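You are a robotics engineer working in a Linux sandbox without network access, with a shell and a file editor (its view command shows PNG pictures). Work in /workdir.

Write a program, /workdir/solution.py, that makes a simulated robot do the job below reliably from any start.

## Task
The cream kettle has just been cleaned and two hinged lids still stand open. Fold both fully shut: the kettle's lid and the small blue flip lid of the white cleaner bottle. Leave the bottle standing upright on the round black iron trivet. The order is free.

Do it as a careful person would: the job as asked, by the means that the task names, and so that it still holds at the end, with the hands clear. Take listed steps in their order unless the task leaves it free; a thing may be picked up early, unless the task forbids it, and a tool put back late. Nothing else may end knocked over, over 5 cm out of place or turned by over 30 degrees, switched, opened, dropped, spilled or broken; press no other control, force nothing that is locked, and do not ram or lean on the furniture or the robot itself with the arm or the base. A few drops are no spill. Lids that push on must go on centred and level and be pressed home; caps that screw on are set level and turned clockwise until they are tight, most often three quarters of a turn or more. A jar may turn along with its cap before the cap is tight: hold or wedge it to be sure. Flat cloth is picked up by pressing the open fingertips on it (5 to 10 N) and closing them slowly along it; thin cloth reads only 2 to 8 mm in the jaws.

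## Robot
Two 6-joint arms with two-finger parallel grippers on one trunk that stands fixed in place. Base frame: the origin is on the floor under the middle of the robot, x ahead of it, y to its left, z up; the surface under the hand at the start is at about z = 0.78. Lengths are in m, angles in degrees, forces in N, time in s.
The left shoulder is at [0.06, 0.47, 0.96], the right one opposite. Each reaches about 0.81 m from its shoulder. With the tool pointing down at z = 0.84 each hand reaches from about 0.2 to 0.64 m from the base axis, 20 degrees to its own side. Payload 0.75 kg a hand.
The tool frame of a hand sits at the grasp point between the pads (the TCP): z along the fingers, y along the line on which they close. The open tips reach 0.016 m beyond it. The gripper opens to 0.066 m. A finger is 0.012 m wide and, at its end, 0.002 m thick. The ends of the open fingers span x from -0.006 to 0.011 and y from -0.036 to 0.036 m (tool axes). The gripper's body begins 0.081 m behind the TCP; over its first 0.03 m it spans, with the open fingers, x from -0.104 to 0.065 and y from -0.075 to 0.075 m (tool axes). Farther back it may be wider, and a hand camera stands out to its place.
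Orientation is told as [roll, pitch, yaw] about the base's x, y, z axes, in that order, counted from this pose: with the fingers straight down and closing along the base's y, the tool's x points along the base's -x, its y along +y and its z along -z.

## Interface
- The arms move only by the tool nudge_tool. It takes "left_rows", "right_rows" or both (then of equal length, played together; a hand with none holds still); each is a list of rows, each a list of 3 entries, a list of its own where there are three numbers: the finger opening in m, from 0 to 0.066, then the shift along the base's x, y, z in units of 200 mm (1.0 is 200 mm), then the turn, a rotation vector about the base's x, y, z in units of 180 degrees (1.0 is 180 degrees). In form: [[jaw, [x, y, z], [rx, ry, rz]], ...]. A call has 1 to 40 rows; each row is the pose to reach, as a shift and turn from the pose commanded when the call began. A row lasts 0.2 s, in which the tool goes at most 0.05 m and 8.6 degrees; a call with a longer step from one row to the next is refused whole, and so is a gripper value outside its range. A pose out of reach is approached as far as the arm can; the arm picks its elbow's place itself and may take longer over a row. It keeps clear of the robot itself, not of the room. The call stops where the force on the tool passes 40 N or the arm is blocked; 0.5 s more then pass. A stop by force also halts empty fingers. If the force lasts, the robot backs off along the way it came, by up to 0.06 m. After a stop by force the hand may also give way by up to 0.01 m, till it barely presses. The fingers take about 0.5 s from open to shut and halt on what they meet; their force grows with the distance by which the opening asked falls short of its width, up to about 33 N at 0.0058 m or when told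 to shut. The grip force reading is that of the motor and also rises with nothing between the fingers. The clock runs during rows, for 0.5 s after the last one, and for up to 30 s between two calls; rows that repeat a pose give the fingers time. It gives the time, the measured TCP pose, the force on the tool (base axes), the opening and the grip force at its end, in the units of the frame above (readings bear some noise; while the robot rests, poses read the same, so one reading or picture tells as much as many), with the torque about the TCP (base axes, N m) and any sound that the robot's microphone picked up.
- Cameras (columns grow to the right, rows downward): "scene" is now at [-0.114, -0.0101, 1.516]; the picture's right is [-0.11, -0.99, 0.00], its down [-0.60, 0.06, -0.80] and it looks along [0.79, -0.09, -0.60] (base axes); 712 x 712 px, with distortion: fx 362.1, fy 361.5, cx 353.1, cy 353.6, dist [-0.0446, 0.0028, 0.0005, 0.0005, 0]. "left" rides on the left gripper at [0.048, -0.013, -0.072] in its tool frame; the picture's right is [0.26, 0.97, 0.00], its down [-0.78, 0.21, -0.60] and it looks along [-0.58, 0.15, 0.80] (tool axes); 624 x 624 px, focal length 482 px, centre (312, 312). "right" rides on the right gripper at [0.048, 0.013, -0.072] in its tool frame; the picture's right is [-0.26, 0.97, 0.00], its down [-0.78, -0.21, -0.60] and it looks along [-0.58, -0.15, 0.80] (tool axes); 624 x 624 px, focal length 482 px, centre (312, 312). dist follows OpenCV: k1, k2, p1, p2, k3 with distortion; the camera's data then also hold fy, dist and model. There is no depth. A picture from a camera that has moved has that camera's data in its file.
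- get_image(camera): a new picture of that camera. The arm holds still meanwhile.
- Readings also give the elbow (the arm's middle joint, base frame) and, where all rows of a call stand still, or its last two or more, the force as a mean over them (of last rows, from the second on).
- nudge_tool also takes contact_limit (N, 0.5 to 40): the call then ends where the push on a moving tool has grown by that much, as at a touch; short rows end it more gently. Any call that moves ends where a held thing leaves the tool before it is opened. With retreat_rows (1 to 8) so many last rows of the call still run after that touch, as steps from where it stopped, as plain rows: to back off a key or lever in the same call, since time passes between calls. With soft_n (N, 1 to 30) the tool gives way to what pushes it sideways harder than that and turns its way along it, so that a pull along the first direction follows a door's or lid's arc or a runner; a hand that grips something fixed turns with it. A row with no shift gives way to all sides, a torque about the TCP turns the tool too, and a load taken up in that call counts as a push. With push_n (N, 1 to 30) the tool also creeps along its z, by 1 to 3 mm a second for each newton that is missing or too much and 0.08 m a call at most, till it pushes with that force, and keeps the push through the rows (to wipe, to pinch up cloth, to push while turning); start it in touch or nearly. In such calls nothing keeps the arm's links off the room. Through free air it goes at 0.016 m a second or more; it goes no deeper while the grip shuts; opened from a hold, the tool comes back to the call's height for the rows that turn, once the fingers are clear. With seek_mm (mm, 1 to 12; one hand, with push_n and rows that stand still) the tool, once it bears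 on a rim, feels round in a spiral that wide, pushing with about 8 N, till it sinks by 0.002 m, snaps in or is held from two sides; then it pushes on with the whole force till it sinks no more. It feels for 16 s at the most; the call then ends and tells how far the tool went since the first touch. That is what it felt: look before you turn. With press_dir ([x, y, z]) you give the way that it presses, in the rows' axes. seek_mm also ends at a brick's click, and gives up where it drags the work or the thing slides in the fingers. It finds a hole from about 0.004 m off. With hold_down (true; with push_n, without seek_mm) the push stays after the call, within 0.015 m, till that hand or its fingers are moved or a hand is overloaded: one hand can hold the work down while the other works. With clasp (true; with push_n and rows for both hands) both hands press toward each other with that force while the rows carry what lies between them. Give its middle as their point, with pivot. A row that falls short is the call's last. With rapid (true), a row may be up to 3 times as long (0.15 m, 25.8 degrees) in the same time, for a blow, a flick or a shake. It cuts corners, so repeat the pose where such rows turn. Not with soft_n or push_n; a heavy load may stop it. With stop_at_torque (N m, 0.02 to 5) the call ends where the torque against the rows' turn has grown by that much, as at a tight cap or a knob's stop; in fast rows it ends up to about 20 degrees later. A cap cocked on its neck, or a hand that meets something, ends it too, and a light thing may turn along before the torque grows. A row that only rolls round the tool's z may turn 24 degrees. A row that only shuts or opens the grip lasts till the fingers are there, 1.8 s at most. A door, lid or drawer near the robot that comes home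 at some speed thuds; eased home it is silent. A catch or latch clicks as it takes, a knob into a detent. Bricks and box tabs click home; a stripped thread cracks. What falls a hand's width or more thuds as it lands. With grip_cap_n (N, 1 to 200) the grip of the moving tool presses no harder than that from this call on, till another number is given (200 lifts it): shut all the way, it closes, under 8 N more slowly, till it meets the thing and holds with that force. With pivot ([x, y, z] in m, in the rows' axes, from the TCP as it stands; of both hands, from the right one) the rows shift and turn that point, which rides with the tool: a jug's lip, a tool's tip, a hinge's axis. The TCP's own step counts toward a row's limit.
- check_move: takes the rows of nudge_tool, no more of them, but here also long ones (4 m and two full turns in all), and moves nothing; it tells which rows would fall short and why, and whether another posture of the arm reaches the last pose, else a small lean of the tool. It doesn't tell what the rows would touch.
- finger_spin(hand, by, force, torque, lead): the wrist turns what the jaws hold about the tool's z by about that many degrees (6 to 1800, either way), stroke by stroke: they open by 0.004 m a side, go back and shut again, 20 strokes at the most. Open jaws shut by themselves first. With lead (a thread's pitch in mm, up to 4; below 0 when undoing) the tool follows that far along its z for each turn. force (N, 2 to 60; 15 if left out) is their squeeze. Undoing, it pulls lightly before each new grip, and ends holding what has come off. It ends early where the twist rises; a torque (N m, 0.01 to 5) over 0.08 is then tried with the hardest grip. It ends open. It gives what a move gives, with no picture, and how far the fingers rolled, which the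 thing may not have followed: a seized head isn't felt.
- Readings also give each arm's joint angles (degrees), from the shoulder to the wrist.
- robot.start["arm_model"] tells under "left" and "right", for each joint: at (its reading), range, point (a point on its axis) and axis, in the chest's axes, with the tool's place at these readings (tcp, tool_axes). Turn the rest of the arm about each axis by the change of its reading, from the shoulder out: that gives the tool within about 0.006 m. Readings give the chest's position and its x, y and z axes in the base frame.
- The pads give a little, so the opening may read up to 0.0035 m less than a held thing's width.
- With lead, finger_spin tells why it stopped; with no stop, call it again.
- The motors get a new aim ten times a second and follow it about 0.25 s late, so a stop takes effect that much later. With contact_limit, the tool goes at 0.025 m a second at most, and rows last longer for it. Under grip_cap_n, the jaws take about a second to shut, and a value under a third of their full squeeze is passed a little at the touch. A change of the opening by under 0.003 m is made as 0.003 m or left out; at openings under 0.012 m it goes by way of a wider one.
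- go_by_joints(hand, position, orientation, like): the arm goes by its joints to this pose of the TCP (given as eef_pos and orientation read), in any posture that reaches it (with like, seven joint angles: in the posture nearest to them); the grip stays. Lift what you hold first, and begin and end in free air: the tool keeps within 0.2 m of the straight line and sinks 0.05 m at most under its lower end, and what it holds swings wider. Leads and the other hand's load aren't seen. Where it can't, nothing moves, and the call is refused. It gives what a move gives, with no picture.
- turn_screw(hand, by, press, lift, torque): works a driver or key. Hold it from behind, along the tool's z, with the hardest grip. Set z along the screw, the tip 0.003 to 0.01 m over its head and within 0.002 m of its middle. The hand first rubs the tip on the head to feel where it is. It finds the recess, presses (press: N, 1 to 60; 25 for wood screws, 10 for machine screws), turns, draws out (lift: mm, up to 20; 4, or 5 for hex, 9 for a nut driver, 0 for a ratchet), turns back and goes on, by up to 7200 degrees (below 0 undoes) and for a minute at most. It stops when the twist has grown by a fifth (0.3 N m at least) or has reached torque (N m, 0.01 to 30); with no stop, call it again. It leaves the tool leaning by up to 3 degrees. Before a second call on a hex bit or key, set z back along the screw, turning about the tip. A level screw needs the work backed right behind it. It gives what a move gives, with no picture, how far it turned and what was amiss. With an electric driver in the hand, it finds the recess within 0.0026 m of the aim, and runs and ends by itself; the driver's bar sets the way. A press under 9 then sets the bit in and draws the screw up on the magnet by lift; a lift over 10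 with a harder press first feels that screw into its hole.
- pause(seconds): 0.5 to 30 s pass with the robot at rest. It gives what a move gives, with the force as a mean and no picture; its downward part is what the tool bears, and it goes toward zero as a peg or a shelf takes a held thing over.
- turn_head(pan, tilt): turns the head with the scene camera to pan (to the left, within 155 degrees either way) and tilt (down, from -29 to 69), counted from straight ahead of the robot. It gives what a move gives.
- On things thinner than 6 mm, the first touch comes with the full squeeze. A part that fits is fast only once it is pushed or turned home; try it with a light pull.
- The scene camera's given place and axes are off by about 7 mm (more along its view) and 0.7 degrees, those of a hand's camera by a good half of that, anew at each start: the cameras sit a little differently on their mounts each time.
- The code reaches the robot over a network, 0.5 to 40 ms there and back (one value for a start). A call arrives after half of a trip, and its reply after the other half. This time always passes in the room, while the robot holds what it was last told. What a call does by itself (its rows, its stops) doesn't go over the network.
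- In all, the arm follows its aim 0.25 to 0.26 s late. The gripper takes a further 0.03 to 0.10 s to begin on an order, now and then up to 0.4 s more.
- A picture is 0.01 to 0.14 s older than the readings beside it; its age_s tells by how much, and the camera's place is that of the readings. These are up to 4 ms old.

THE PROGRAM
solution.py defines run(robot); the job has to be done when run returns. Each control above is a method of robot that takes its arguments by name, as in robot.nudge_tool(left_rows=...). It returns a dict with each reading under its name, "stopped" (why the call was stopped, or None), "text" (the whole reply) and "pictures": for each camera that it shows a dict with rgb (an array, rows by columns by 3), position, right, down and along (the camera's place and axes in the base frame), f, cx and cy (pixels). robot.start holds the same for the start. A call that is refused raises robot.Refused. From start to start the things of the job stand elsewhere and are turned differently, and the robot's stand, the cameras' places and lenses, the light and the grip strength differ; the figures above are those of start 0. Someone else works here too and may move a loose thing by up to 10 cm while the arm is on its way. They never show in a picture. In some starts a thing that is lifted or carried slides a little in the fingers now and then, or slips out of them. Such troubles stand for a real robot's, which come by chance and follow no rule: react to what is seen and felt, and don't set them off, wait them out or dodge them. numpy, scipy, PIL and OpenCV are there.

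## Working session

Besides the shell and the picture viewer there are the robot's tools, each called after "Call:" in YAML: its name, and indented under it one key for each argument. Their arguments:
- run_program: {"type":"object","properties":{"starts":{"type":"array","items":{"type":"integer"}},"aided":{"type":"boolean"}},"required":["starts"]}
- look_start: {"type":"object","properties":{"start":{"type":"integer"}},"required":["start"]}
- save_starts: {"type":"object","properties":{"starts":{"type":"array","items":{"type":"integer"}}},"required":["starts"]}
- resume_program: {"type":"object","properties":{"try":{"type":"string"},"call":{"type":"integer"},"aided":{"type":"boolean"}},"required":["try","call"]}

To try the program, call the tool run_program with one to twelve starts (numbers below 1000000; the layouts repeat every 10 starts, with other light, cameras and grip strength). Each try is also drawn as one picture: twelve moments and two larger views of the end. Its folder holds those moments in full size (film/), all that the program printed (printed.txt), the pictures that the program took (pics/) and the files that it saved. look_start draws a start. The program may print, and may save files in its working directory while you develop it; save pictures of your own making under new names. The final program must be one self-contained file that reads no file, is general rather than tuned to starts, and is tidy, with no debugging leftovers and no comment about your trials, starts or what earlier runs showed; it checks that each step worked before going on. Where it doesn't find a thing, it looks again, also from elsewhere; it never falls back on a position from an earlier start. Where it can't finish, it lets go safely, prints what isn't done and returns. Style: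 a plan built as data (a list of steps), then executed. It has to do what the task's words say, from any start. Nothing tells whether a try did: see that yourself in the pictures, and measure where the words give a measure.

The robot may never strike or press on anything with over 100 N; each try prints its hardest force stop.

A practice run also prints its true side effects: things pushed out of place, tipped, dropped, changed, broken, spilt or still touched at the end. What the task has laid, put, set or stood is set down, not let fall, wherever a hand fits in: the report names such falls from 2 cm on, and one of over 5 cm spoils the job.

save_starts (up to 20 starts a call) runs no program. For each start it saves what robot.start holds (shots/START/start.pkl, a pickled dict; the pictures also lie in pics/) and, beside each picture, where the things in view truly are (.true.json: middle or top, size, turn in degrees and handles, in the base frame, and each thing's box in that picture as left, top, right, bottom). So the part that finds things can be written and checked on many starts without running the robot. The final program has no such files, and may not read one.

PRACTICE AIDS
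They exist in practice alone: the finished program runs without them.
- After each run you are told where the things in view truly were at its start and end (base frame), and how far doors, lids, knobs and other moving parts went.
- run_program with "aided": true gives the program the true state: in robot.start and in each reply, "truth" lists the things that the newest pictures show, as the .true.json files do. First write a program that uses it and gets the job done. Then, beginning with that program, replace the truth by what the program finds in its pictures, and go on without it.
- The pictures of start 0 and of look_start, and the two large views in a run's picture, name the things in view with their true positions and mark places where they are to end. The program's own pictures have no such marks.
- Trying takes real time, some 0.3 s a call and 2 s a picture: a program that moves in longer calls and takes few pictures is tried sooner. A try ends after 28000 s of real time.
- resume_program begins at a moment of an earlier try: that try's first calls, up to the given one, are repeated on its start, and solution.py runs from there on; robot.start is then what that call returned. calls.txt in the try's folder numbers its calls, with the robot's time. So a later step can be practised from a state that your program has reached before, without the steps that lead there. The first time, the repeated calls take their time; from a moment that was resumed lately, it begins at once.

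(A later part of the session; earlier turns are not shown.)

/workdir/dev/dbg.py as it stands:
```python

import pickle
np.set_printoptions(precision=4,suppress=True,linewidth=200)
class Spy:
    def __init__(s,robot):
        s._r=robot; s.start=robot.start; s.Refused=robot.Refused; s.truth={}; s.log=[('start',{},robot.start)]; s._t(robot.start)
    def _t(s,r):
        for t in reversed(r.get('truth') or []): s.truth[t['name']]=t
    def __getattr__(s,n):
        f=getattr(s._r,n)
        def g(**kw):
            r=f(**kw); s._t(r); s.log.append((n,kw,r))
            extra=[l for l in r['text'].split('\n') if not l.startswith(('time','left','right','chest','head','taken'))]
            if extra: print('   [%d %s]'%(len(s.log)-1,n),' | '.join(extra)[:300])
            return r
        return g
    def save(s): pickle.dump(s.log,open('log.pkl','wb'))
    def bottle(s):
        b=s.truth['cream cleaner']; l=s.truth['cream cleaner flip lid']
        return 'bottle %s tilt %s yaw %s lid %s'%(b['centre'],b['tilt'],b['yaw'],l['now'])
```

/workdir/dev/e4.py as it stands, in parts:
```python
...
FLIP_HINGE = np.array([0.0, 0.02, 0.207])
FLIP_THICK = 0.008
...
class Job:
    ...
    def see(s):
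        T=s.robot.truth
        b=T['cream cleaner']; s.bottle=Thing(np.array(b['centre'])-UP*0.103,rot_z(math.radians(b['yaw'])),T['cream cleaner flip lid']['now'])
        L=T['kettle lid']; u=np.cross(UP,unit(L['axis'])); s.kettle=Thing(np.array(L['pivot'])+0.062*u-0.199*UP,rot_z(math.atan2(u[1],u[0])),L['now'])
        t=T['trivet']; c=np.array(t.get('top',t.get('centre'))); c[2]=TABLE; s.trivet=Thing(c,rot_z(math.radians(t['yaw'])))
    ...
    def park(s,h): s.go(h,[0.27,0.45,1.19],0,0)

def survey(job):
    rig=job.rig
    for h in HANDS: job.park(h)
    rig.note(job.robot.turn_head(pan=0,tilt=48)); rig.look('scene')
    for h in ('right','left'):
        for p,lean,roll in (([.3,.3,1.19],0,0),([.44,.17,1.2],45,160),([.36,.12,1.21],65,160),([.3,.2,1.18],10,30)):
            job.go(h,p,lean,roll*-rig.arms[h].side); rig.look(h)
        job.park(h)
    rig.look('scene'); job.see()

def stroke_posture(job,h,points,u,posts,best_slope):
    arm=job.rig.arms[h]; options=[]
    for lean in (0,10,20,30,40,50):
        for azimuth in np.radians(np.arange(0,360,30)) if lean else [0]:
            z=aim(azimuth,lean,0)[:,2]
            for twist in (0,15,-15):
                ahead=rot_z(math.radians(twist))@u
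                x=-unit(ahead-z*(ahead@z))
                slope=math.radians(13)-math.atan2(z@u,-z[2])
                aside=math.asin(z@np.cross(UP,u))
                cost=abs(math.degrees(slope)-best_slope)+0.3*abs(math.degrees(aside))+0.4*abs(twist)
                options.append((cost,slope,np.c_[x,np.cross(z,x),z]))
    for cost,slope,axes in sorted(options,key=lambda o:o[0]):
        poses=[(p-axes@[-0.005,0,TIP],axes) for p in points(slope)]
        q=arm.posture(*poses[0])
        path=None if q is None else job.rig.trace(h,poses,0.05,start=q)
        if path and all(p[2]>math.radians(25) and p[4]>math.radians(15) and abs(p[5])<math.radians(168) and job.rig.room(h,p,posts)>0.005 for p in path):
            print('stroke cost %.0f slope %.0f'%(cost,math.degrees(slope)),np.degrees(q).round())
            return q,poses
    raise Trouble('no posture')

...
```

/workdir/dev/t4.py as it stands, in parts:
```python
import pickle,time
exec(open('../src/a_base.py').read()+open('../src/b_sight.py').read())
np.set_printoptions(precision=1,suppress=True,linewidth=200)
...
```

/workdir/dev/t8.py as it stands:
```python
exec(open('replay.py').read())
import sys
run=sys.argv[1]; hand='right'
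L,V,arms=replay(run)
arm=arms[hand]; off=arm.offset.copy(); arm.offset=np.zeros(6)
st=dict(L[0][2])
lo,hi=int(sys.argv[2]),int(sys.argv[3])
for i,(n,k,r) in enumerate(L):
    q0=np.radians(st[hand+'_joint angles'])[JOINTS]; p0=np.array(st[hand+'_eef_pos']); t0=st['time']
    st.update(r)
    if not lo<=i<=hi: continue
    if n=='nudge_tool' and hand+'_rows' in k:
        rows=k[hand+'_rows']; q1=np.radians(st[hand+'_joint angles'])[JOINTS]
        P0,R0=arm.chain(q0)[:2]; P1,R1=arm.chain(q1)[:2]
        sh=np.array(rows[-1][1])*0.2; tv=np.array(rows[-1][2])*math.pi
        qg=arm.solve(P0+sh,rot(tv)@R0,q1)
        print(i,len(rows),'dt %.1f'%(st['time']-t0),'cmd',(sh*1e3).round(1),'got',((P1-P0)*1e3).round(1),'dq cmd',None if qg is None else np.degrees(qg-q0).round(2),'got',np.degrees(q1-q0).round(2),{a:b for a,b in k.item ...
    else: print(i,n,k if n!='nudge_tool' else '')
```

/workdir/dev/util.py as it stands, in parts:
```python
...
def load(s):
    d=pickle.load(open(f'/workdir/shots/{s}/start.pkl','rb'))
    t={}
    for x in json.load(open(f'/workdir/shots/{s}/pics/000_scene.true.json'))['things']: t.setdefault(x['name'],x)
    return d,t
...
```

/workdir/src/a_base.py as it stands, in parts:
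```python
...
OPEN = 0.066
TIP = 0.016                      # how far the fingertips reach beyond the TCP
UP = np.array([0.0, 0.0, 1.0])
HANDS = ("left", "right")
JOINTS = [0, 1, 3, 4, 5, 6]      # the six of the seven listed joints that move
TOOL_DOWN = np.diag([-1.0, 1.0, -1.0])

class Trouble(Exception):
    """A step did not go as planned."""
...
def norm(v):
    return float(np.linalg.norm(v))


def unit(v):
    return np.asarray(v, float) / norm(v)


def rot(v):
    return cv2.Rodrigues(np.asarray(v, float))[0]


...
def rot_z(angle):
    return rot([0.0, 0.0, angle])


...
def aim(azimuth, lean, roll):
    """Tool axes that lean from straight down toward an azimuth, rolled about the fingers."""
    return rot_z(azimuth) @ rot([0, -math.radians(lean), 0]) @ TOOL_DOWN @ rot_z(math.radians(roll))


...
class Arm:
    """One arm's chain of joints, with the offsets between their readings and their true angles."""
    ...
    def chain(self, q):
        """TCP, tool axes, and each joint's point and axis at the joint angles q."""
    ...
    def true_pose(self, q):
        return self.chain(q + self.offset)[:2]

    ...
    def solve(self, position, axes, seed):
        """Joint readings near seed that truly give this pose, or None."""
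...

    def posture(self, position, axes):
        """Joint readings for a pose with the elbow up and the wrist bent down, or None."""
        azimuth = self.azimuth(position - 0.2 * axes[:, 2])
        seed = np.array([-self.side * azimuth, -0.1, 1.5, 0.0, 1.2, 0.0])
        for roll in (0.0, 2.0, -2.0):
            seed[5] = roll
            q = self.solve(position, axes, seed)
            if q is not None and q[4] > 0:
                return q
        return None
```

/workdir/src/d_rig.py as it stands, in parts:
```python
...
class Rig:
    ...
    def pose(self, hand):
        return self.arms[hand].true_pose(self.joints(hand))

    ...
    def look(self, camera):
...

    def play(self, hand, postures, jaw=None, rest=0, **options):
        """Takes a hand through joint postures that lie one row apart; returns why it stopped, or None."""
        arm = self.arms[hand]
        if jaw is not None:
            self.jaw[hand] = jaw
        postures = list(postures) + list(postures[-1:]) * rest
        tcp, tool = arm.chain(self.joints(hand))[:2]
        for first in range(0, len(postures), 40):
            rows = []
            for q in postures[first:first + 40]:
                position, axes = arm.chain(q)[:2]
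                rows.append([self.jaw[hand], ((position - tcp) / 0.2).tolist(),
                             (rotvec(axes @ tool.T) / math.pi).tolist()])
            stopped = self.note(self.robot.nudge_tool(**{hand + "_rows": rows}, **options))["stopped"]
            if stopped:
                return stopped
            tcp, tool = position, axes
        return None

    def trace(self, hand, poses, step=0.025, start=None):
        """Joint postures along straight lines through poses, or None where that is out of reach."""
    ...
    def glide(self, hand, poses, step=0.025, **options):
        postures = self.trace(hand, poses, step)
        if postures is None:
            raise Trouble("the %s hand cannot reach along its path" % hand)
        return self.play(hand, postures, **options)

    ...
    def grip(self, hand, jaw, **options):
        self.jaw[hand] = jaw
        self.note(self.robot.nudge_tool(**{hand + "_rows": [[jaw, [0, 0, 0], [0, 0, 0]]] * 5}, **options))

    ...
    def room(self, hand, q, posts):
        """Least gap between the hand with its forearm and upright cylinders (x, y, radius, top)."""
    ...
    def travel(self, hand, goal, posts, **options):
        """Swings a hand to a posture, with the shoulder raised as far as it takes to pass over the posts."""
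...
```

```bash
cd /workdir/dev; python t8.py 006_start5 41 60; echo; python t8.py 006_start8 41 60; cat ../runs/006_start8/printed.txt
```

```text
006_start5 errors [ 0.3 -0.5  1.  -2.4  1.5 -3.8] [-6.6 -1.9  8. ] [-0.1 -0.  -0.7  1.2  1.9  2.9] [ 2.5  3.6 -8. ]
41 17 dt 4.8 cmd [ 227.5  260.1 -130.3] got [ 225.5  259.5 -132.7] dq cmd [ 23.16  63.54 -60.93  10.45  -2.97 -79.72] got [ 22.9  63.9 -61.   11.4  -2.2 -79.1] {}
42 get_image {'camera': 'right'}
43 5 dt 2.6 cmd [0. 0. 0.] got [ 1.4  0.9 -3.3] dq cmd [-0.   -0.01  0.03 -0.   -0.01 -0.  ] got [ 0.   0.2  0.3  0.  -0.5 -0.2] {}
44 7 dt 1.9 cmd [ -2.4  -3.7 -60.6] got [ -2.7  -5.2 -75.5] dq cmd [  0.2   -8.15  26.46  -1.86 -19.08  -3.87] got [  0.   -6.8  27.   -1.7 -19.1  -4. ] {}
45 3 dt 1.1 cmd [ 0.3  1.5 15. ] got [-0.3  0.8 10.9] dq cmd [ 0.2  -1.37 -0.5  -0.16  0.01  0.13] got [ 0.2 -1.1 -0.2 -0.3  0.   0.1] {}
46 2 dt 1.0 cmd [0.6 0.8 4.1] got [1.2 1.7 4.1] dq cmd [-0.   -0.25 -0.33  0.14  0.02  0.03] got [ 0.1 -0.1 -0.6  0.   0.   0. ] {}
47 6 dt 1.7 cmd [-2.6  4.2 11.3] got [-2.1  5.1 16.6] dq cmd [ 0.48  0.28 -2.65  0.18  2.36  1.04] got [ 0.6 -0.1 -3.   0.   2.3  1. ] {}
48 4 dt 1.3 cmd [-3.   5.5  4.8] got [-3.1  4.9 14.8] dq cmd [ 0.61  0.99 -2.65  0.23  2.29  1.18] got [ 0.5  0.  -2.8  0.4  2.2  1. ] {}
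49 get_image {'camera': 'scene'}
50 4 dt 1.4 cmd [-2.8  7.8 -1.4] got [-3.1  7.1  4.8] dq cmd [ 0.95  1.82 -2.98 -0.1   2.21  1.42] got [ 0.9  1.5 -3.6 -0.1  2.7  1.5] {}
51 5 dt 1.6 cmd [-3.   8.7  0.8] got [-2.9  7.8  3.3] dq cmd [ 0.96  1.3  -2.47  0.07  1.44  1.19] got [ 0.9  0.6 -1.7  0.   0.8  1.1] {}
52 5 dt 1.5 cmd [-3.5  9.1 -1.4] got [-3.9  9.4 -2. ] dq cmd [ 1.01  1.32 -2.09  0.08  1.16  1.16] got [ 1.1  1.5 -2.3  0.   1.4  1.5] {}
53 4 dt 1.3 cmd [-2.8  7.4 -0.5] got [-2.8  8.  -2. ] dq cmd [ 0.81  0.26 -0.34  0.08 -0.28  0.55] got [ 0.9  1.1 -1.6  0.   0.7  0.6] {}
54 4 dt 1.4 cmd [-3.   6.5 -1.8] got [-2.1  6.6 -5.5] dq cmd [ 0.73 -0.59  1.45  0.05 -1.56  0.68] got [ 0.7  0.1  0.9  0.  -1.2  0.6] {}
55 4 dt 1.3 cmd [-3.2  5.2 -2. ] got [ -2.4   5.9 -15.3] dq cmd [ 0.64 -0.76  1.78 -0.01 -1.61  0.47] got [ 0.6  0.1  2.8  0.1 -2.4  0.3] {}
56 5 dt 1.5 cmd [-1.9  1.6  8.8] got [-2.2  2.6  4.2] dq cmd [ 0.31 -1.03  0.17 -0.15 -0.25  0.26] got [ 0.4 -0.4 -0.1 -0.1  0.   0.4] {}
57 2 dt 1.0 cmd [-0.2  0.1  0.7] got [-0.   0.8  2.8] dq cmd [ 0.04 -0.82  1.33 -0.08 -1.14 -0.18] got [ 0.1 -0.8  0.9 -0.1 -1.   0. ] {}
58 6 dt 1.7 cmd [0. 0. 0.] got [ -1.1  -0.9 -15.5] dq cmd [-0.   -0.    0.01 -0.   -0.   -0.  ] got [ 0.  -1.3  5.3 -0.1 -4.  -0.4] {'push_n': 3, 'press_dir': [0, 0, -1]}
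59 get_image {'camera': 'scene'}
60 8 dt 2.2 cmd [ 0.4  1.2 60.3] got [-1.4  0.4 78.4] dq cmd [  0.     9.36 -29.38   1.01  19.69   3.74] got [  0.1   8.6 -31.7   0.9  20.5   3.8] {}

006_start8 errors [-0.7 -0.4  0.4  3.1 -1.4  0.3] [-3.5  0.7  2.3] [-1.2 -0.1  0.2  1.6  1.5  1.3] [-3.9 -1.3  7.2]
41 16 dt 4.5 cmd [ 163.1  316.5 -120.1] got [ 159.4  312.6 -120.7] dq cmd [ 39.93  52.07 -40.98 -10.57 -14.21  58.66] got [ 40.2  51.6 -40.  -11.3 -13.5  58.3] {}
42 get_image {'camera': 'right'}
43 5 dt 2.7 cmd [0. 0. 0.] got [1.3 1.3 1.1] dq cmd [-0. -0. -0.  0.  0. -0.] got [ 0.   0.  -0.2  0.  -0.4  0.1] {}
44 8 dt 2.1 cmd [  3.3   3.2 -72.1] got [  3.2   5.5 -84.7] dq cmd [ -0.31  -1.6   16.49   0.92 -15.29   2.74] got [  0.    0.2  15.9   0.6 -14.8   2.8] {}
45 3 dt 1.1 cmd [ 0.1 -2.3 12.6] got [ 0.4 -0.9  7.5] dq cmd [-0.31 -1.82  0.62  0.32 -0.5  -0.06] got [-0.3 -1.   0.2  0.5 -0.3  0. ] {}
46 2 dt 1.0 cmd [-0.3 -1.4  5.1] got [ 0.3 -2.2  4.8] dq cmd [-0.01 -0.81  0.41 -0.18 -0.2  -0.06] got [-0.2 -0.9  0.6  0.  -0.4  0. ] {}
47 6 dt 1.7 cmd [ 4.5 -0.7 11.6] got [ 4.3 -1.8 16.4] dq cmd [-0.36  0.72 -3.39 -0.14  2.64 -1.02] got [-0.4 -0.1 -2.9 -0.2  2.2 -0.8] {}
48 4 dt 1.3 cmd [ 6.5 -0.9  5.3] got [ 4.3 -1.6 17.4] dq cmd [-0.62  1.79 -4.01  0.1   2.85 -1.3 ] got [-0.5  0.3 -3.8  0.1  2.8 -1.4] {}
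49 get_image {'camera': 'scene'}
50 5 dt 1.5 cmd [ 9.6 -1.5 -3.6] got [ 8.  -0.9 -2.8] dq cmd [-0.88  2.76 -3.99  0.02  2.39 -1.07] got [-0.7  2.5 -3.7  0.   2.3 -0.9] {}
51 5 dt 1.6 cmd [ 9.6 -3.   6.1] got [11.1 -2.6  5.7] dq cmd [-1.    1.8  -4.24  0.03  2.34 -1.36] got [-1.1  2.  -4.5  0.1  2.2 -1.4] {}
52 4 dt 1.3 cmd [ 7.  -2.8  1.4] got [ 6.5 -2.7  2.1] dq cmd [-0.73  1.32 -2.54 -0.04  1.27 -1.  ] got [-0.7  1.1 -2.3  0.   1.1 -1. ] {}
53 5 dt 1.5 cmd [ 8.5 -2.4 -1.9] got [ 9.2 -2.  -3.3] dq cmd [-0.81  1.64 -2.48 -0.01  0.85 -0.89] got [-0.8  2.2 -3.2 -0.1  1.3 -1.2] {}
54 4 dt 1.3 cmd [ 6.6 -2.5 -1.9] got [ 7.1 -2.  -3.7] dq cmd [-0.72  0.7  -0.86  0.13 -0.25 -0.43] got [-0.7  1.2 -1.4  0.1  0.1 -0.3] {}
55 4 dt 1.3 cmd [ 5.1 -2.  -3.8] got [ 4.7 -4.3 -2.6] dq cmd [-0.53  0.26  0.3   0.07 -0.94 -0.55] got [-0.7  0.   0.5  0.1 -0.7 -0.3] {}
56 4 dt 1.3 cmd [ 2.9  1.6 -5.7] got [ 2.   1.6 -4. ] dq cmd [-0.06  0.48  0.27  0.   -0.97 -0.36] got [ 0.   0.5 -0.1  0.  -0.5 -0.4] {}
57 3 dt 1.2 cmd [ 2.1 -0.3 -5.5] got [ 3.5  1.5 -9. ] dq cmd [-0.17 -0.01  1.09  0.02 -1.2   0.05] got [-0.1  0.1  1.6  0.  -2.2 -0.1] {}
58 6 dt 1.7 cmd [0. 0. 0.] got [  0.6  -0.8 -24.6] dq cmd [ 0.   -0.    0.01  0.   -0.    0.  ] got [-0.1  0.1  4.5  0.  -3.6  0.3] {'push_n': 3, 'press_dir': [0, 0, -1]}
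59 get_image {'camera': 'scene'}
60 8 dt 2.1 cmd [-0.6 -0.5 59.8] got [-0.8 -0.3 70.2] dq cmd [  0.     5.22 -21.22  -0.42  15.78  -2.68] got [ -0.1   5.3 -23.5  -0.1  16.8  -2.9] {}
stroke cost 17 slope 29 [ 40.  28.  41.  -8.  82. 125.]
   [32 nudge_tool] heard: click
[12.4 -7.6  3.5]
kettle tip 0.0681 0.0335
stroke cost 4 slope 3 [ 46.  30.  46. -11. 100.  57.]
3 tip -0.0264 0.0275 err [-2.3 -0.7 12. ] bottle [0.5, -0.16, 0.883] tilt 0 yaw 74.0 lid 120.0
[18.6 15.3  6.8]
99 tip 0.0272 -0.0144 err [  1.8   0.8 -28. ] bottle [0.618, -0.19, 0.803] tilt 90 yaw 76.0 lid 122.6
grip 0.0 0.0 bottle [0.618, -0.19, 0.803] tilt 90 yaw 76.0 lid 122.6
lifted [ 0.6198 -0.1898  0.9268] 0.0 bottle [0.618, -0.19, 0.803] tilt 90 yaw 76.0 lid 122.6
over [0.5191 0.0197 1.0054] 0.0 bottle [0.618, -0.19, 0.803] tilt 90 yaw 76.0 lid 122.6
off [ 0.4743 -0.0253  1.0421] 0.066 bottle [0.618, -0.19, 0.803] tilt 90 yaw 76.0 lid 122.6
```

```bash
cd /workdir/dev; cat > t9.py <<'E'
exec(open('replay.py').read())
import sys
run=sys.argv[1]; hand=sys.argv[4] if len(sys.argv)>4 else 'right'
L=pickle.load(open('/workdir/runs/%s/log.pkl'%run,'rb'))
st=dict(L[0][2]); arm=Arm(hand,st)
lo,hi=int(sys.argv[2]),int(sys.argv[3])
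def meas(st):
    q=np.radians(st[hand+'_joint angles'])[JOINTS]
    P=np.array(st[hand+'_eef_pos']); R=Rotation.from_euler('xyz',st[hand+'_orientation'],degrees=True).as_matrix()@TOOL_DOWN
    return q,P,R
q,Pc,Rc=meas(st); qc=q.copy()
for i,(n,k,r) in enumerate(L):
    st.update(r)
    if n=='nudge_tool' and hand+'_rows' in k:
        rows=k[hand+'_rows']; q1,P1,R1=meas(st)
        sh=np.array(rows[-1][1])*0.2; tv=np.array(rows[-1][2])*math.pi
        Pc=Pc+sh; Rc=rot(tv)@Rc
        qn=arm.solve(Pc,Rc,q1)
        if qn is None: print(i,'none'); continue
        if lo<=i<=hi: print(i,len(rows),'dqc',np.degrees(qn-qc).round(1),'lag',np.degrees(qn-q1).round(1),'mm',((Pc-P1)*1e3).round(1),'fk',((arm.chain(q1)[0]-P1)*1e3).round(1),'F',np.array(st[hand+'_force']),'P' if 'push_n' in k else '')
        qc=qn
E
python t9.py 006_start5 0 100
```

```text
2 15 dqc [-54.5 -42.8  45.6  -0.1  -3.2 -59.9] lag [ 1.5 -1.3  1.8 -1.2 -1.3  1. ] mm [-3.4  1.6 -3.5] fk [-0.3 -0.1  0. ] F [11.1  2.1 12.3] 
5 8 dqc [ 31.2  14.1 -12.3  -1.1  -2.6   0.7] lag [ 1.4  0.5  0.7 -1.3 -1.4  0.8] mm [ 2.8  5.2 -5.5] fk [-0.1 -0.4  0.2] F [ -8.7  -7.1 -10.4] 
7 24 dqc [  2.4   9.3   0.9   1.4 -55.2 156.2] lag [-0.2 -0.1  1.2  1.7 -2.2 -0.7] mm [ 1.1  4.1 -3.8] fk [-0.  -0.5 -0.6] F [-5.1 -5.  -2.3] 
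9 6 dqc [ 10.6 -14.3  24.8   2.2 -32.   -2.7] lag [-0.3 -1.2  1.   3.6 -2.  -3.5] mm [-4.1 -0.8  7.9] fk [ 0.4 -0.4  0.1] F [9.7 9.6 7.4] 
11 21 dqc [  -1.4   14.2  -35.4   -2.7   79.8 -127.2] lag [ 0.5  0.5 -0.  -0.8 -0.2 -0. ] mm [ 1.   2.3 -3.4] fk [-0.3 -0.4 -0. ] F [ -9.2 -10.3 -14.6] 
13 11 dqc [-41.6 -22.4  22.5  -1.7   7.5 -29.5] lag [ 1.7 -1.1  1.6 -1.2 -0.7  1.3] mm [-4.3  2.  -2.9] fk [-0.1 -0.6  0.3] F [11.5  1.8  8.6] 
41 17 dqc [ 21.7  61.6 -56.7  11.6  -6.  -81.2] lag [ 0.5 -2.8  5.5 -0.9 -4.8 -0.8] mm [ 1.6  3.3 -1.3] fk [-0.2 -0.2 -0.1] F [-16.3  -9.9  -6. ] 
43 5 dqc [ 0.  0. -0.  0.  0.  0.] lag [ 0.5 -3.   5.2 -0.9 -4.3 -0.6] mm [0.4 2.6 2. ] fk [-0.  -0.  -0.1] F [10.   5.3  7.4] 
44 7 dqc [  0.2  -6.7  23.7  -1.6 -17.8  -3.3] lag [ 0.7 -2.9  1.8 -0.8 -2.9  0.1] mm [ 0.8  3.4 16.9] fk [ 0.1 -0.8 -0.1] F [26.4 13.4  4.5] 
45 3 dqc [ 0.2 -1.2 -0.7 -0.2  0.1  0.1] lag [ 0.7 -3.1  1.3 -0.7 -2.9  0.1] mm [ 1.5  4.3 21.4] fk [ 0.3 -0.6  0.3] F [ 3.6  0.1 -7. ] 
46 2 dqc [-0.  -0.2 -0.4  0.1  0.   0. ] lag [ 0.6 -3.2  1.6 -0.6 -2.8  0.2] mm [ 0.6  3.6 21.8] fk [-0.  -0.5  0.6] F [ 0.5 -0.8 -8.9] 
47 6 dqc [ 0.5  0.4 -2.8  0.1  2.4  1. ] lag [ 0.5 -2.7  1.7 -0.5 -2.7  0.2] mm [-0.3  3.2 16. ] fk [-0.4 -0.1  0.2] F [-5.6 -3.5 -7.7] 
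48 4 dqc [ 0.6  1.  -2.7  0.2  2.3  1.2] lag [ 0.6 -1.7  1.8 -0.7 -2.6  0.4] mm [-0.2  3.8  5.6] fk [-0.4 -0.1 -0.2] F [-16.6  -9.7  -9.7] 
50 4 dqc [ 1.   1.8 -2.9 -0.2  2.2  1.4] lag [ 0.7 -1.4  2.5 -0.7 -3.1  0.3] mm [ 0.4  4.4 -0.7] fk [ 0.  -0.1 -0.3] F [-23.5 -14.5 -10.1] 
51 5 dqc [ 1.   1.3 -2.4  0.   1.4  1.2] lag [ 0.7 -0.7  1.8 -0.7 -2.5  0.4] mm [ 0.4  5.3 -2.3] fk [-0.  -0.1  0.5] F [-22.4 -14.8  -8.5] 
52 5 dqc [ 1.   1.3 -2.1  0.1  1.2  1.1] lag [ 0.6 -0.9  2.1 -0.7 -2.7 -0. ] mm [ 1.   5.  -2.1] fk [ 0.2 -0.   0.1] F [-24.4 -16.7 -11.6] 
53 4 dqc [ 0.8  0.3 -0.4  0.1 -0.3  0.6] lag [ 0.5 -1.7  3.3 -0.6 -3.7 -0.1] mm [ 0.6  4.3 -1.5] fk [-0.2 -0.1 -0.8] F [-25.1 -15.9 -12.3] 
54 4 dqc [ 0.7 -0.5  1.3  0.  -1.5  0.7] lag [ 0.6 -2.3  3.6 -0.6 -4.   0. ] mm [0.  3.9 3.3] fk [ 0.1 -0.5  0.3] F [14.1  7.8  8. ] 
55 4 dqc [ 0.7 -0.7  1.6 -0.  -1.5  0.5] lag [ 0.6 -3.1  2.4 -0.7 -3.1  0.3] mm [-0.8  3.4 16.2] fk [ 0.1 -0.4 -0. ] F [26.4 17.3  7.9] 
56 5 dqc [ 0.3 -0.9 -0.  -0.2 -0.2  0.3] lag [ 0.5 -3.6  2.5 -0.8 -3.2  0.1] mm [-0.7  2.5 20.9] fk [-0.1 -0.2  0.1] F [14.5  9.1  0.7] 
57 2 dqc [ 0.  -0.8  1.2 -0.1 -1.1 -0.2] lag [ 0.5 -3.6  2.8 -0.8 -3.3 -0. ] mm [-1.3  2.  18. ] fk [-0.5 -0.  -0.7] F [27.8 18.8  8.8] 
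58 6 dqc [ 0. -0.  0. -0. -0. -0.] lag [ 0.5 -2.3 -2.5 -0.7  0.7  0.4] mm [-0.1  2.7 34.1] fk [-0.3 -0.2 -0.1] F [26.5 18.1  7.1] P
60 none
61 none
63 34 dqc [  2.2 -34.1  26.3  -6.8 -31.5 234.2] lag [-0.4 -1.1 -2.6  1.8  0.9 -1. ] mm [-4.3 -1.2 26. ] fk [ 0.  -0.2 -0.7] F [14.1 11.6 11.2] 
65 25 dqc [  14.1    4.9   38.6   -4.   -45.8 -156.2] lag [ 0.7 -0.1 -2.1 -4.7  2.5  4.8] mm [ 1.6  3.9 10.3] fk [ 0.1 -0.1  0.1] F [2.  2.7 6.9] 
67 8 dqc [-0.2 12.5 -5.5 -8.3 -9.8  7.9] lag [  0.6  -0.3  -2.7 -10.6   2.1  10.6] mm [ 4.7  7.5 16.1] fk [-0.4 -0.4 -0.5] F [ -9.5 -10.1   3.2] 
68 2 dqc [-0.   0.1 -0.9 -1.1 -0.4  1. ] lag [ 0.6 -0.3 -2.5 -9.9  2.  10.1] mm [ 4.4  7.1 16.1] fk [-0.1 -0.1  0.3] F [ -8.  -12.    2.5] 
69 2 dqc [-0.  -0.   0.2  0.3 -0.2 -0.1] lag [ 0.5 -0.3 -2.2 -9.3  1.9  9.7] mm [ 3.4  6.3 14.8] fk [-0.3 -0.3  0.2] F [-6.4 -8.1  4. ] 
70 2 dqc [-0.  -0.   0.3  0.6 -0.1 -0.4] lag [  0.6  -0.4  -2.  -11.3   2.6  11.4] mm [ 2.   4.4 11.8] fk [ 0.3 -0.3  0.6] F [0.6 1.  4.5] 
71 6 dqc [ 0.   5.9 -4.9 -0.4 -0.1  0.1] lag [  0.6  -0.5  -2.4 -15.9   2.4  16.1] mm [ 4.6  5.8 15.3] fk [-0.1 -0.  -0.3] F [ -9.8 -12.8   1.5] 
72 2 dqc [-0.  -0.  -0.5 -3.8 -0.   3.8] lag [ 0.6 -0.5 -2.5 -9.5  2.   9.8] mm [ 4.   7.1 17.3] fk [ 0.  -1.  -0.6] F [ -8.5 -11.9   2.7] 
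73 2 dqc [ 0.1 -0.1 -0.1  2.2 -0.5 -2. ] lag [ 0.6 -0.6 -2.4 -9.4  2.4  9.8] mm [ 3.2  7.4 17.4] fk [-0.  -0.2  0.1] F [-7.4 -8.4  3.9] 
74 5 dqc [-0.   0.  -0.   0.2  0.  -0.2] lag [  0.5  -0.7  -2.3 -15.1   2.6  15.2] mm [ 3.5  5.  15.8] fk [-0.6 -0.1 -0.6] F [-6.4 -7.6  1.6] 
75 5 dqc [ 0. -0.  0. -0. -0.  0.] lag [  0.5  -0.7  -2.2 -15.1   2.6  15.2] mm [ 3.4  4.9 15.7] fk [-0.4  0.2 -0. ] F [-6.  -6.   2.4] 
77 8 dqc [-0.3 -3.7 -1.8  5.1  6.2 -5.5] lag [ 0.4 -2.5 -2.7 -5.2  2.5  5.2] mm [ 5.5  5.8 39.5] fk [ 0.2 -0.7  0.2] F [  0.2  -1.4 -10.3] 
78 6 dqc [-0.1 -1.8 -0.7  1.2  0.  -1.2] lag [ 0.4 -2.4 -2.8 -6.3  2.2  6.4] mm [ 5.5  5.  39.7] fk [ 0.3 -0.8 -0.5] F [ 1.9  1.5 -7.9] 
81 10 dqc [ -1.1   8.3 -25.5   2.9  16.9  -3. ] lag [ 0.5  0.3 -3.6 -3.4  2.8  3.1] mm [ 3.9  2.7 17.9] fk [ 0.2 -0.7  0.4] F [-15.5 -14.8  -4.1] 
82 4 dqc [ 0.1  1.   1.3 -0.7  0.2  0.4] lag [ 0.4  0.3 -2.7 -2.1  2.7  2. ] mm [ 0.8  2.8 10.4] fk [-0.4 -0.   0.3] F [1.6 0.1 5. ] 
83 2 dqc [-0.   0.1  0.8  1.1 -0.1 -0.8] lag [ 0.4  0.3 -2.9 -2.3  2.7  2.3] mm [ 1.6  2.8 12.1] fk [-0.5 -0.3 -0.5] F [-1.3 -0.6  2.7] 
86 5 dqc [ 0. -0.  0.  0. -0. -0.] lag [ 0.4  0.2 -2.9 -2.6  2.5  2.3] mm [ 2.2  3.1 14.6] fk [-0.5 -0.   0.4] F [-7.  -8.3  0.6] 
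87 5 dqc [-0. -0.  0.  0.  0. -0.] lag [ 0.4  0.1 -2.9 -2.5  2.5  2.2] mm [ 2.2  3.2 15.1] fk [-0.3  0.1 -0.2] F [-2.8 -5.3  1.6] 
88 9 dqc [  0.  -15.5  12.6   0.1   3.   -0.2] lag [ 0.3 -2.  -2.6 -2.5  2.6  2.2] mm [-0.1 -2.1 32.5] fk [-0.2 -0.3 -0.5] F [11.6 14.4  0.9] 
91 24 dqc [ -6.7   1.2 -36.    2.9  41.6 157.2] lag [-0.5  0.7 -4.6  1.6  2.  -0.8] mm [-0.8 -0.2 21.6] fk [ 0.4 -0.2  0. ] F [5.3 4.5 6.2] 
93 21 dqc [ -38.   -33.1   31.8   -1.3   46.4 -159.1] lag [ 1.5  0.1 -2.9 -1.2  2.3  0.7] mm [-4.9  1.3 12.5] fk [-0.3 -0.3 -0.4] F [12.   1.5  9.1] 
```

```bash
cd /workdir/dev; cat > t10.py <<'E'
exec(open('replay.py').read())
import sys
def meas(st,hand):
    q=np.radians(st[hand+'_joint angles'])[JOINTS]
    P=np.array(st[hand+'_eef_pos']); R=Rotation.from_euler('xyz',st[hand+'_orientation'],degrees=True).as_matrix()@TOOL_DOWN
    return q,P,R
def data(run,hand):
    L=pickle.load(open('/workdir/runs/%s/log.pkl'%run,'rb'))
    st=dict(L[0][2]); arm=Arm(hand,st); out=[]
    def tau(st):
        q=meas(st,hand)[0]; tcp,_,pts,ax=arm.chain(q)
        J=np.vstack([np.cross(ax,tcp-pts).T,ax.T]); return J.T@np.r_[st[hand+'_force'],st[hand+'_torque']]
    q0=meas(st,hand)[0]; t0=tau(st)
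    Pc=np.zeros(3);Rc=np.eye(3)
    for i,(n,k,r) in enumerate(L):
        st.update(r)
        if n=='nudge_tool' and hand+'_rows' in k:
            if 'push_n' in k or r['stopped']: break
            rows=k[hand+'_rows']; q1,P1,R1=meas(st,hand)
            Pc=Pc+np.array(rows[-1][1])*0.2; Rc=rot(np.array(rows[-1][2])*math.pi)@Rc
            out.append((i,q0,q1,tau(st),Pc.copy(),Rc.copy())); q0=q1
    return arm,meas(L[0][2],hand),out
if __name__=='__main__':
  for run in sys.argv[1:]:
   for hand in HANDS:
    arm,(qs,Ps,Rs),D=data(run,hand)
    def lag(x):
        o=[]
        for i,q0,q1,t,Pc,Rc in D:
            qn=arm.solve(Ps+x[:3]+Pc,Rc@rot(x[3:6])@Rs,q1); o.append((qn if qn is not None else q1)-q1)
        return np.array(o)
    T=np.array([d[3] for d in D])
    def res(x): return ((lag(x)+T*x[6:12])*np.array([1,1,1,.3,.5,.3])).ravel()
    f=least_squares(res,np.r_[np.zeros(6),[0.01]*6],diff_step=None,x_scale=0.01,loss='soft_l1',f_scale=0.003,jac=lambda x:np.array([(res(x+e*1e-3)-res(x-e*1e-3))/2e-3 for e in np.eye(12)]).T)
    print(run,hand,'off',(f.x[:3]*1e3).round(1),np.degrees(f.x[3:6]).round(1),'kp',(1/f.x[6:]).round(0),'rms',np.degrees(f.fun.reshape(-1,6).std(0)).round(2))
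    if len(sys.argv)==2:
        for d,l in zip(D,lag(f.x)): print(d[0],'dq',np.degrees(d[2]-d[1]).round(1),'lag',np.degrees(l).round(2),'tau',d[3].round(2))
E
python t10.py 006_start5; python t10.py 006_start8 006_start2 006_start4 006_start6 006_start7
```

```text
006_start5 left off [-0.2 -0.8  2.5] [ 0.5 -0.7  0.1] kp [ 348.  449. 1295.  154. 2290.   18.] rms [0.16 0.97 0.27 0.04 0.14 0.04]
1 dq [49.7 -8.1  0.5 -0.6  6.7 44.1] lag [ 0.21 -1.51  0.35 -0.09 -0.31  0.16] tau [-0.12  0.2  -3.91 -0.14 -2.65 -0.06]
14 dq [ 29.8  12.7 -12.5   0.4  -1.4   0.1] lag [-0.07  0.08 -0.46  0.11 -0.65 -0.12] tau [-0.26  1.04  4.96 -0.06  3.04 -0.01]
16 dq [  1.5   8.4  -1.4   1.6 -51.  162.7] lag [-0.08 -0.32 -0.24  0.09 -0.93  0.19] tau [-0.04  1.66  5.99 -0.13  4.33 -0.05]
18 dq [ 11.2 -13.2  25.    1.4 -33.8   0.6] lag [ 0.2  -1.83  0.12 -0.17 -0.42  0.14] tau [ 0.    0.3  -4.97 -0.03 -2.67 -0.06]
20 dq [  -1.8   12.4  -32.7    1.8   77.  -130.1] lag [ 0.11 -0.04 -0.63 -0.33 -0.06 -0.27] tau [ 0.15  1.49  5.3  -0.1   3.21  0.05]
22 dq [-41.8 -19.9  20.3  -1.6   7.8 -30.2] lag [-0.34 -1.38  0.29 -0.39 -0.15 -0.22] tau [ 0.18 -0.01 -4.49  0.4  -2.99  0.01]
24 dq [-0.4 -8.1 -0.2 -0.2  0.4 -0.3] lag [-0.1  -1.1   0.19 -0.1  -0.42 -0.03] tau [ 0.    0.05 -3.02  0.08 -1.9  -0.  ]
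25 dq [ 37.5  50.5 -50.1  -5.6 -18.5 130.3] lag [ 0.12 -0.47  0.   -0.12 -0.68  0.26] tau [-0.69  4.12  7.36 -0.19  6.52 -0.05]
26 dq [-0.3  6.   3.1  1.1 -4.1  0.1] lag [-0.16 -0.17 -0.01 -0.04 -0.09 -0.09] tau [ 0.21 -2.58 -1.09 -0.01  0.42  0.02]
28 dq [ 0.   0.1  0.5  0.  -0.2  0. ] lag [-0.16 -0.29 -0.48 -0.04  0.1  -0.09] tau [0.13 3.08 5.71 0.06 4.76 0.02]
29 dq [ -0.2  -3.2  20.3  -0.1 -14.8   0.6] lag [-0.23 -2.28 -0.34  0.02  0.18  0.13] tau [ 0.11 -1.7  -7.28 -0.13 -5.66 -0.05]
30 dq [-0.2 -1.2 -0.3  0.1  0.7  0.1] lag [-0.11 -2.65 -0.61 -0.01 -0.16  0.23] tau [ 0.81  5.36  3.82  0.23  0.64 -0.05]
31 dq [ 0.  -0.5 -0.3  0.2 -0.1  0. ] lag [ 0.01 -2.63 -0.36 -0.25 -0.48  0.33] tau [ 0.29  2.68  0.03  0.13 -1.11  0.03]
32 dq [-11.9 -15.4  28.6   4.4 -14.8 -12. ] lag [-0.29 -2.09 -0.17  0.12 -0.1  -0.03] tau [-0.17 -0.5  -5.99  0.14 -3.87  0.02]
006_start5 right off [ 0.1 -3.1  5.7] [ 1.  -0.6 -0.2] kp [ 3048.   426.  1131.   152. -1366.    27.] rms [0.11 1.11 0.42 0.03 0.18 0.06]
2 dq [-56.  -41.5  43.8   1.1  -1.9 -60.9] lag [-0.29 -1.23  0.51 -0.05 -0.71 -0.18] tau [ 0.19  0.47 -3.56  0.2  -1.72  0.06]
5 dq [ 31.3  12.3 -11.2  -1.   -2.6   0.9] lag [ 0.17  0.21 -0.2  -0.17 -0.8   0.17] tau [-0.13  0.88  4.17 -0.05  2.76 -0.08]
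7 dq [  4.    9.8   0.4  -1.5 -54.4 157.7] lag [-0.   -0.04 -0.02  0.14 -0.81  0.38] tau [-0.36 -0.46  1.51 -0.19  1.39 -0.05]
9 dq [ 10.7 -13.2  25.    0.2 -32.2   0. ] lag [ 0.09 -1.49  0.11  0.22 -0.68 -0.12] tau [-0.62  0.1  -4.1  -0.18 -2.08 -0.03]
11 dq [  -2.2   12.5  -34.4    1.7   78.  -130.7] lag [-0.19 -0.15 -0.24 -0.01 -0.24 -0.4 ] tau [-0.01  1.71  4.95  0.04  2.71  0.01]
13 dq [-42.8 -20.8  20.9  -1.3   8.  -30.9] lag [-0.03 -1.02  0.33 -0.01 -0.1   0.18] tau [ 0.15  0.23 -3.7   0.07 -2.81  0.06]
41 dq [ 22.9  63.3 -60.6  11.4  -1.9 -79.1] lag [-0.08 -0.37 -0.21  0.01 -0.59 -0.33] tau [ 0.04  1.4   3.33 -0.27  3.88  0.05]
43 dq [ 0.   0.2  0.3  0.  -0.5 -0.2] lag [-0.08 -0.61 -0.44  0.01 -0.13 -0.13] tau [-0.3  -2.44 -2.63  0.18 -1.85 -0.03]
44 dq [  0.   -6.8  27.   -1.7 -19.1  -4. ] lag [ 0.11 -2.33 -0.29 -0.13 -0.41 -0.08] tau [-1.18 -1.38 -6.49  0.08 -5.42  0.05]
45 dq [ 0.2 -1.1 -0.2 -0.3  0.   0.1] lag [ 0.11 -2.4  -0.91 -0.   -0.29 -0.03] tau [-0.93  3.85  1.62 -0.43 -0.53  0.01]
46 dq [ 0.1 -0.1 -0.6  0.   0.   0. ] lag [ 0.01 -2.49 -0.73  0.14 -0.24  0.01] tau [-0.47  4.39  2.41 -0.46 -0.25 -0.07]
47 dq [ 0.6 -0.1 -3.   0.   2.3  1. ] lag [-0.1  -1.89 -0.74  0.27 -0.03  0.11] tau [-0.05  3.29  2.99 -0.3   0.93 -0.01]
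48 dq [ 0.5  0.  -2.8  0.4  2.2  1. ] lag [ 0.03 -0.78 -0.81  0.07  0.15  0.33] tau [ 0.38  3.42  5.36 -0.37  3.46 -0.02]
50 dq [ 0.9  1.5 -3.6 -0.1  2.7  1.5] lag [ 0.09 -0.42 -0.26  0.04 -0.31  0.26] tau [ 0.41  2.97  6.38 -0.28  5.1   0.  ]
51 dq [ 0.9  0.6 -1.7  0.   0.8  1.1] lag [ 0.15  0.3  -1.07  0.09  0.34  0.35] tau [ 0.28  2.24  5.77 -0.25  5.09 -0.07]
52 dq [ 1.1  1.5 -2.3  0.   1.4  1.5] lag [ 0.07  0.17 -0.96  0.17  0.15  0.02] tau [ 0.29  3.65  6.79 -0.29  5.51 -0.04]
53 dq [ 0.9  1.1 -1.6  0.   0.7  0.6] lag [-0.03 -0.64  0.24  0.24 -0.8  -0.02] tau [ 1.12  4.1   6.92 -0.11  5.52 -0.07]
54 dq [ 0.7  0.1  0.9  0.  -1.2  0.6] lag [ 0.   -1.36  0.83  0.27 -1.18  0.05] tau [-1.14 -2.87 -4.06 -0.25 -2.8  -0.03]
55 dq [ 0.6  0.1  2.8  0.1 -2.4  0.3] lag [ 0.05 -2.19 -0.24  0.14 -0.37  0.22] tau [-1.22 -2.32 -6.51 -0.08 -5.85 -0.05]
56 dq [ 0.4 -0.4 -0.1 -0.1  0.   0.4] lag [-0.03 -2.68 -0.23  0.08 -0.51  0.09] tau [-0.94  0.39 -2.76 -0.18 -3.51 -0.04]
57 dq [ 0.1 -0.8  0.9 -0.1 -1.   0. ] lag [-0.09 -2.68  0.19  0.1  -0.65 -0.09] tau [-1.22 -2.52 -7.09  0.04 -6.35 -0.02]
006_start8 left off [ 0.1 -1.7  1.3] [ 0.5 -0.6  0. ] kp [  263.   960.  1796.   -79. -1028.    55.] rms [0.19 0.9  0.4  0.08 0.21 0.1 ]
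006_start8 right off [-1.2 -2.5  5.2] [ 0.8 -0.7  0. ] kp [ 1870. -3320.   620.   104. -3121.    13.] rms [0.2  0.91 0.38 0.04 0.22 0.06]
006_start2 left off [ 0.8 -0.7 -0.3] [-0.1 -0.7 -0.1] kp [  868.   764.  2260.   -86. -1257.   -38.] rms [0.1  0.92 0.39 0.1  0.22 0.09]
006_start2 right off [ 0.5 -1.3  3.9] [ 0.6 -0.7 -0.2] kp [   307. -14066.    400.    159.    577.     14.] rms [0.18 0.43 0.32 0.04 0.2  0.07]
006_start4 left off [-0.1 -0.6  1.2] [-0.1 -0.7 -0.1] kp [ 1130.   579.   587.  -163. -3318.    77.] rms [0.14 0.87 0.33 0.11 0.18 0.1 ]
006_start4 right off [ 1.4 -0.1  1.3] [ 0.9 -0.7 -0.1] kp [-23243.   -827.   5327.    134.   -560.     16.] rms [0.1  0.75 0.61 0.05 0.3  0.07]
006_start6 left off [ 0.5 -0.1  1.5] [-0.  -0.9 -0. ] kp [ 1003.   430.  3498.  -427. 17348.  -390.] rms [0.11 0.82 0.47 0.05 0.11 0.06]
006_start6 right off [-1.5 -1.8  5. ] [ 0.6 -0.8  0. ] kp [2697. 2131.  441.  138. 3117. -132.] rms [0.14 0.52 0.16 0.06 0.14 0.05]
006_start7 left off [-1.3 -0.2  2.1] [-0.  -0.7  0.1] kp [ 518.  106.  717.  225. 3052.  109.] rms [0.1  1.08 0.27 0.05 0.09 0.05]
006_start7 right off [-0.9 -0.9  3.4] [ 0.5 -0.5  0. ] kp [  370. -1347.   427.  2116. -9102.    20.] rms [0.16 0.46 0.18 0.05 0.19 0.05]
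```

```bash
cd /workdir; python - <<'E'
import re
p='src/a_base.py'; s=open(p).read()
s=s.replace('''    def posture(self, position, axes):''','''    def bend(self, q, point, target):
        """Joint readings that bring a point of the tool to a target by waist, elbow and wrist alone, or None."""
        q = q.copy()
        for _ in range(12):
            tcp, tool, points, joints = self.chain(q + self.offset)
            at = tcp + tool @ point
            if norm(target - at) < 1e-4:
                return q if (self.low < q).all() and (q < self.high).all() else None
            q[LIGHT] += np.linalg.lstsq(np.cross(joints, at - points)[LIGHT].T, target - at, rcond=None)[0]
        return None

    def posture(self, position, axes):''')
s=s.replace('''TOOL_DOWN =''','''LIGHT = [0, 2, 4]                # waist, elbow and wrist, which have far less friction than the shoulder
TOOL_DOWN =''',1)
open(p,'w').write(s)
p='src/d_rig.py'; s=open(p).read()
s=s.replace("def play(self, hand, postures, jaw=None, rest=0, **options):","def play(self, hand, postures, jaw=None, rest=0, origin=None, **options):")
s=s.replace("tcp, tool = arm.chain(self.joints(hand))[:2]\n        for first","tcp, tool = arm.chain(self.joints(hand) if origin is None else origin)[:2]\n        for first")
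open(p,'w').write(s)
E
cd dev; python - <<'E'
s=open('e4.py').read()
a=s.index('def stroke_posture'); 
head=s[:a].replace("for h in ('right','left'):","for h in ('right',):").replace("        job.park(h)\n    rig.look('scene'); job.see()","    job.see()")
open('e5.py','w').write(head+'''
NIB=np.array([-0.005,0,TIP])
def bent(arm,q,targets,step):
    tcp,tool=arm.true_pose(q); at=tcp+tool@NIB; out=[]
    for t in targets:
        n=max(1,math.ceil(norm(t-at)/step))
        for k in range(1,n+1):
            q=arm.bend(q,NIB,at+(t-at)*k/n)
            if q is None: return None
            out.append(q)
        at=t
    return out

def stroke_posture(job,h,points,u,posts,best_slope):
    arm=job.rig.arms[h]; options=[]
    for lean in (0,10,20,30,40):
        for azimuth in np.radians(np.arange(0,360,30)) if lean else [0]:
            z=aim(azimuth,lean,0)[:,2]
            for twist in (0,15,-15):
                ahead=rot_z(math.radians(twist))@u
                x=-unit(ahead-z*(ahead@z))
                slope=math.radians(13)-math.atan2(z@u,-z[2])
                aside=math.asin(z@np.cross(UP,u))
                cost=abs(math.degrees(slope)-best_slope)+0.3*abs(math.degrees(aside))+0.4*abs(twist)
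                options.append((cost,slope,np.c_[x,np.cross(z,x),z]))
    for cost,slope,axes in sorted(options,key=lambda o:o[0]):
        P=points(slope); poses=[(p-axes@NIB,axes) for p in P[:2]]
        q=arm.posture(*poses[0])
        path=None if q is None else job.rig.trace(h,poses,0.05,start=q)
        more=path and bent(arm,path[-1],P[2:],0.05)
        if more and all(p[2]>math.radians(25) and p[4]>math.radians(40) and abs(p[5])<math.radians(168) and job.rig.room(h,p,posts)>0.005 for p in path+more):
            print('stroke cost %.0f slope %.0f'%(cost,math.degrees(slope)),np.degrees(q).round(),np.degrees(path[-1]).round(),np.degrees(more[-1]).round())
            return q,poses,P
    raise Trouble('no posture')

RADIUS=0.031
def shut_flip(job):
    rig=job.rig; h='right'; arm=rig.arms[h]
    for attempt in range(3):
        b=job.bottle; piv=b.at(FLIP_HINGE); u=-b.axes[:,1]
        def on(a,r,t=FLIP_THICK):
            a=math.radians(a); return piv+u*(r*math.cos(a)-t*math.sin(a))+UP*(r*math.sin(a)+t*math.cos(a))
        def points(slope):
            P=[]
            for a in np.linspace(b.lid+22,90,5):
                d=0.04-RADIUS+0.00042*(a-90); P.append(on(a,0.04)-d*(UP+u*math.tan(max(slope,math.radians(90-a)))))
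            P+=[on(a,RADIUS) for a in (75,60,45)]+[on(30,RADIUS-.001),on(20,RADIUS-.002),on(12,RADIUS-.003),on(0,RADIUS-.005,0.004)]
            return [np.r_[P[0][:2],piv[2]+0.065]]+P
        posts=job.posts(False)
        q,poses,P=stroke_posture(job,h,points,u,posts,0)
        rig.travel(h,q,job.posts(),jaw=OPEN); rig.look(h); job.see()
        if norm(job.bottle.foot-b.foot)<0.004: break
        print('MOVED',b.foot,job.bottle.foot)
    rig.grip(h,0.0); rig.sounds=''
    def show(k,pic=True):
        if pic: job.robot.get_image(camera='scene')
        p,R=rig.pose(h); tip=p+R@NIB; d=tip-piv; e=tip-P[k]; bb=job.robot.truth['cream cleaner']
        print(k,'tip %.4f %.4f'%(d@u,d[2]),'err %.1f %.1f %.1f'%(e@u*1e3,e@np.cross(UP,u)*1e3,e[2]*1e3),'sh %.1f'%math.degrees(rig.joints(h)[1]),(bb['tilt'],job.robot.truth['cream cleaner flip lid']['now']) if pic else '')
    q0=rig.joints(h)
    rig.glide(h,[(poses[1][0]+UP*0.012,poses[1][1])],0.012,rest=1); show(1,False)
    q=rig.joints(h); rig.play(h,[q-np.array([0,math.copysign(math.radians(0.5),q[1]-q0[1]),0,0,0,0])],rest=1); show(1,False)
    for _ in range(2):
        rig.play(h,bent(arm,rig.joints(h),[P[1]],0.006),rest=1); show(1,False)
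    q=rig.joints(h)
    for k in range(2,len(P)):
        path=bent(arm,q,[P[k]],0.003); rig.play(h,path,origin=q); q=path[-1]; show(k)
    p,R=rig.pose(h); rig.glide(h,[(p+UP*0.06,R)],0.008); rig.grip(h,OPEN); rig.look(h); job.see()

def run(robot):
    robot=Spy(robot); job=Job(robot)
    try:
        for step in (survey,shut_flip): step(job)
    finally:
        robot.save()
''')
E
cat ../src/a_base.py ../src/b_sight.py ../src/d_rig.py dbg.py e5.py > ../solution.py
```

```text
(no output)
```

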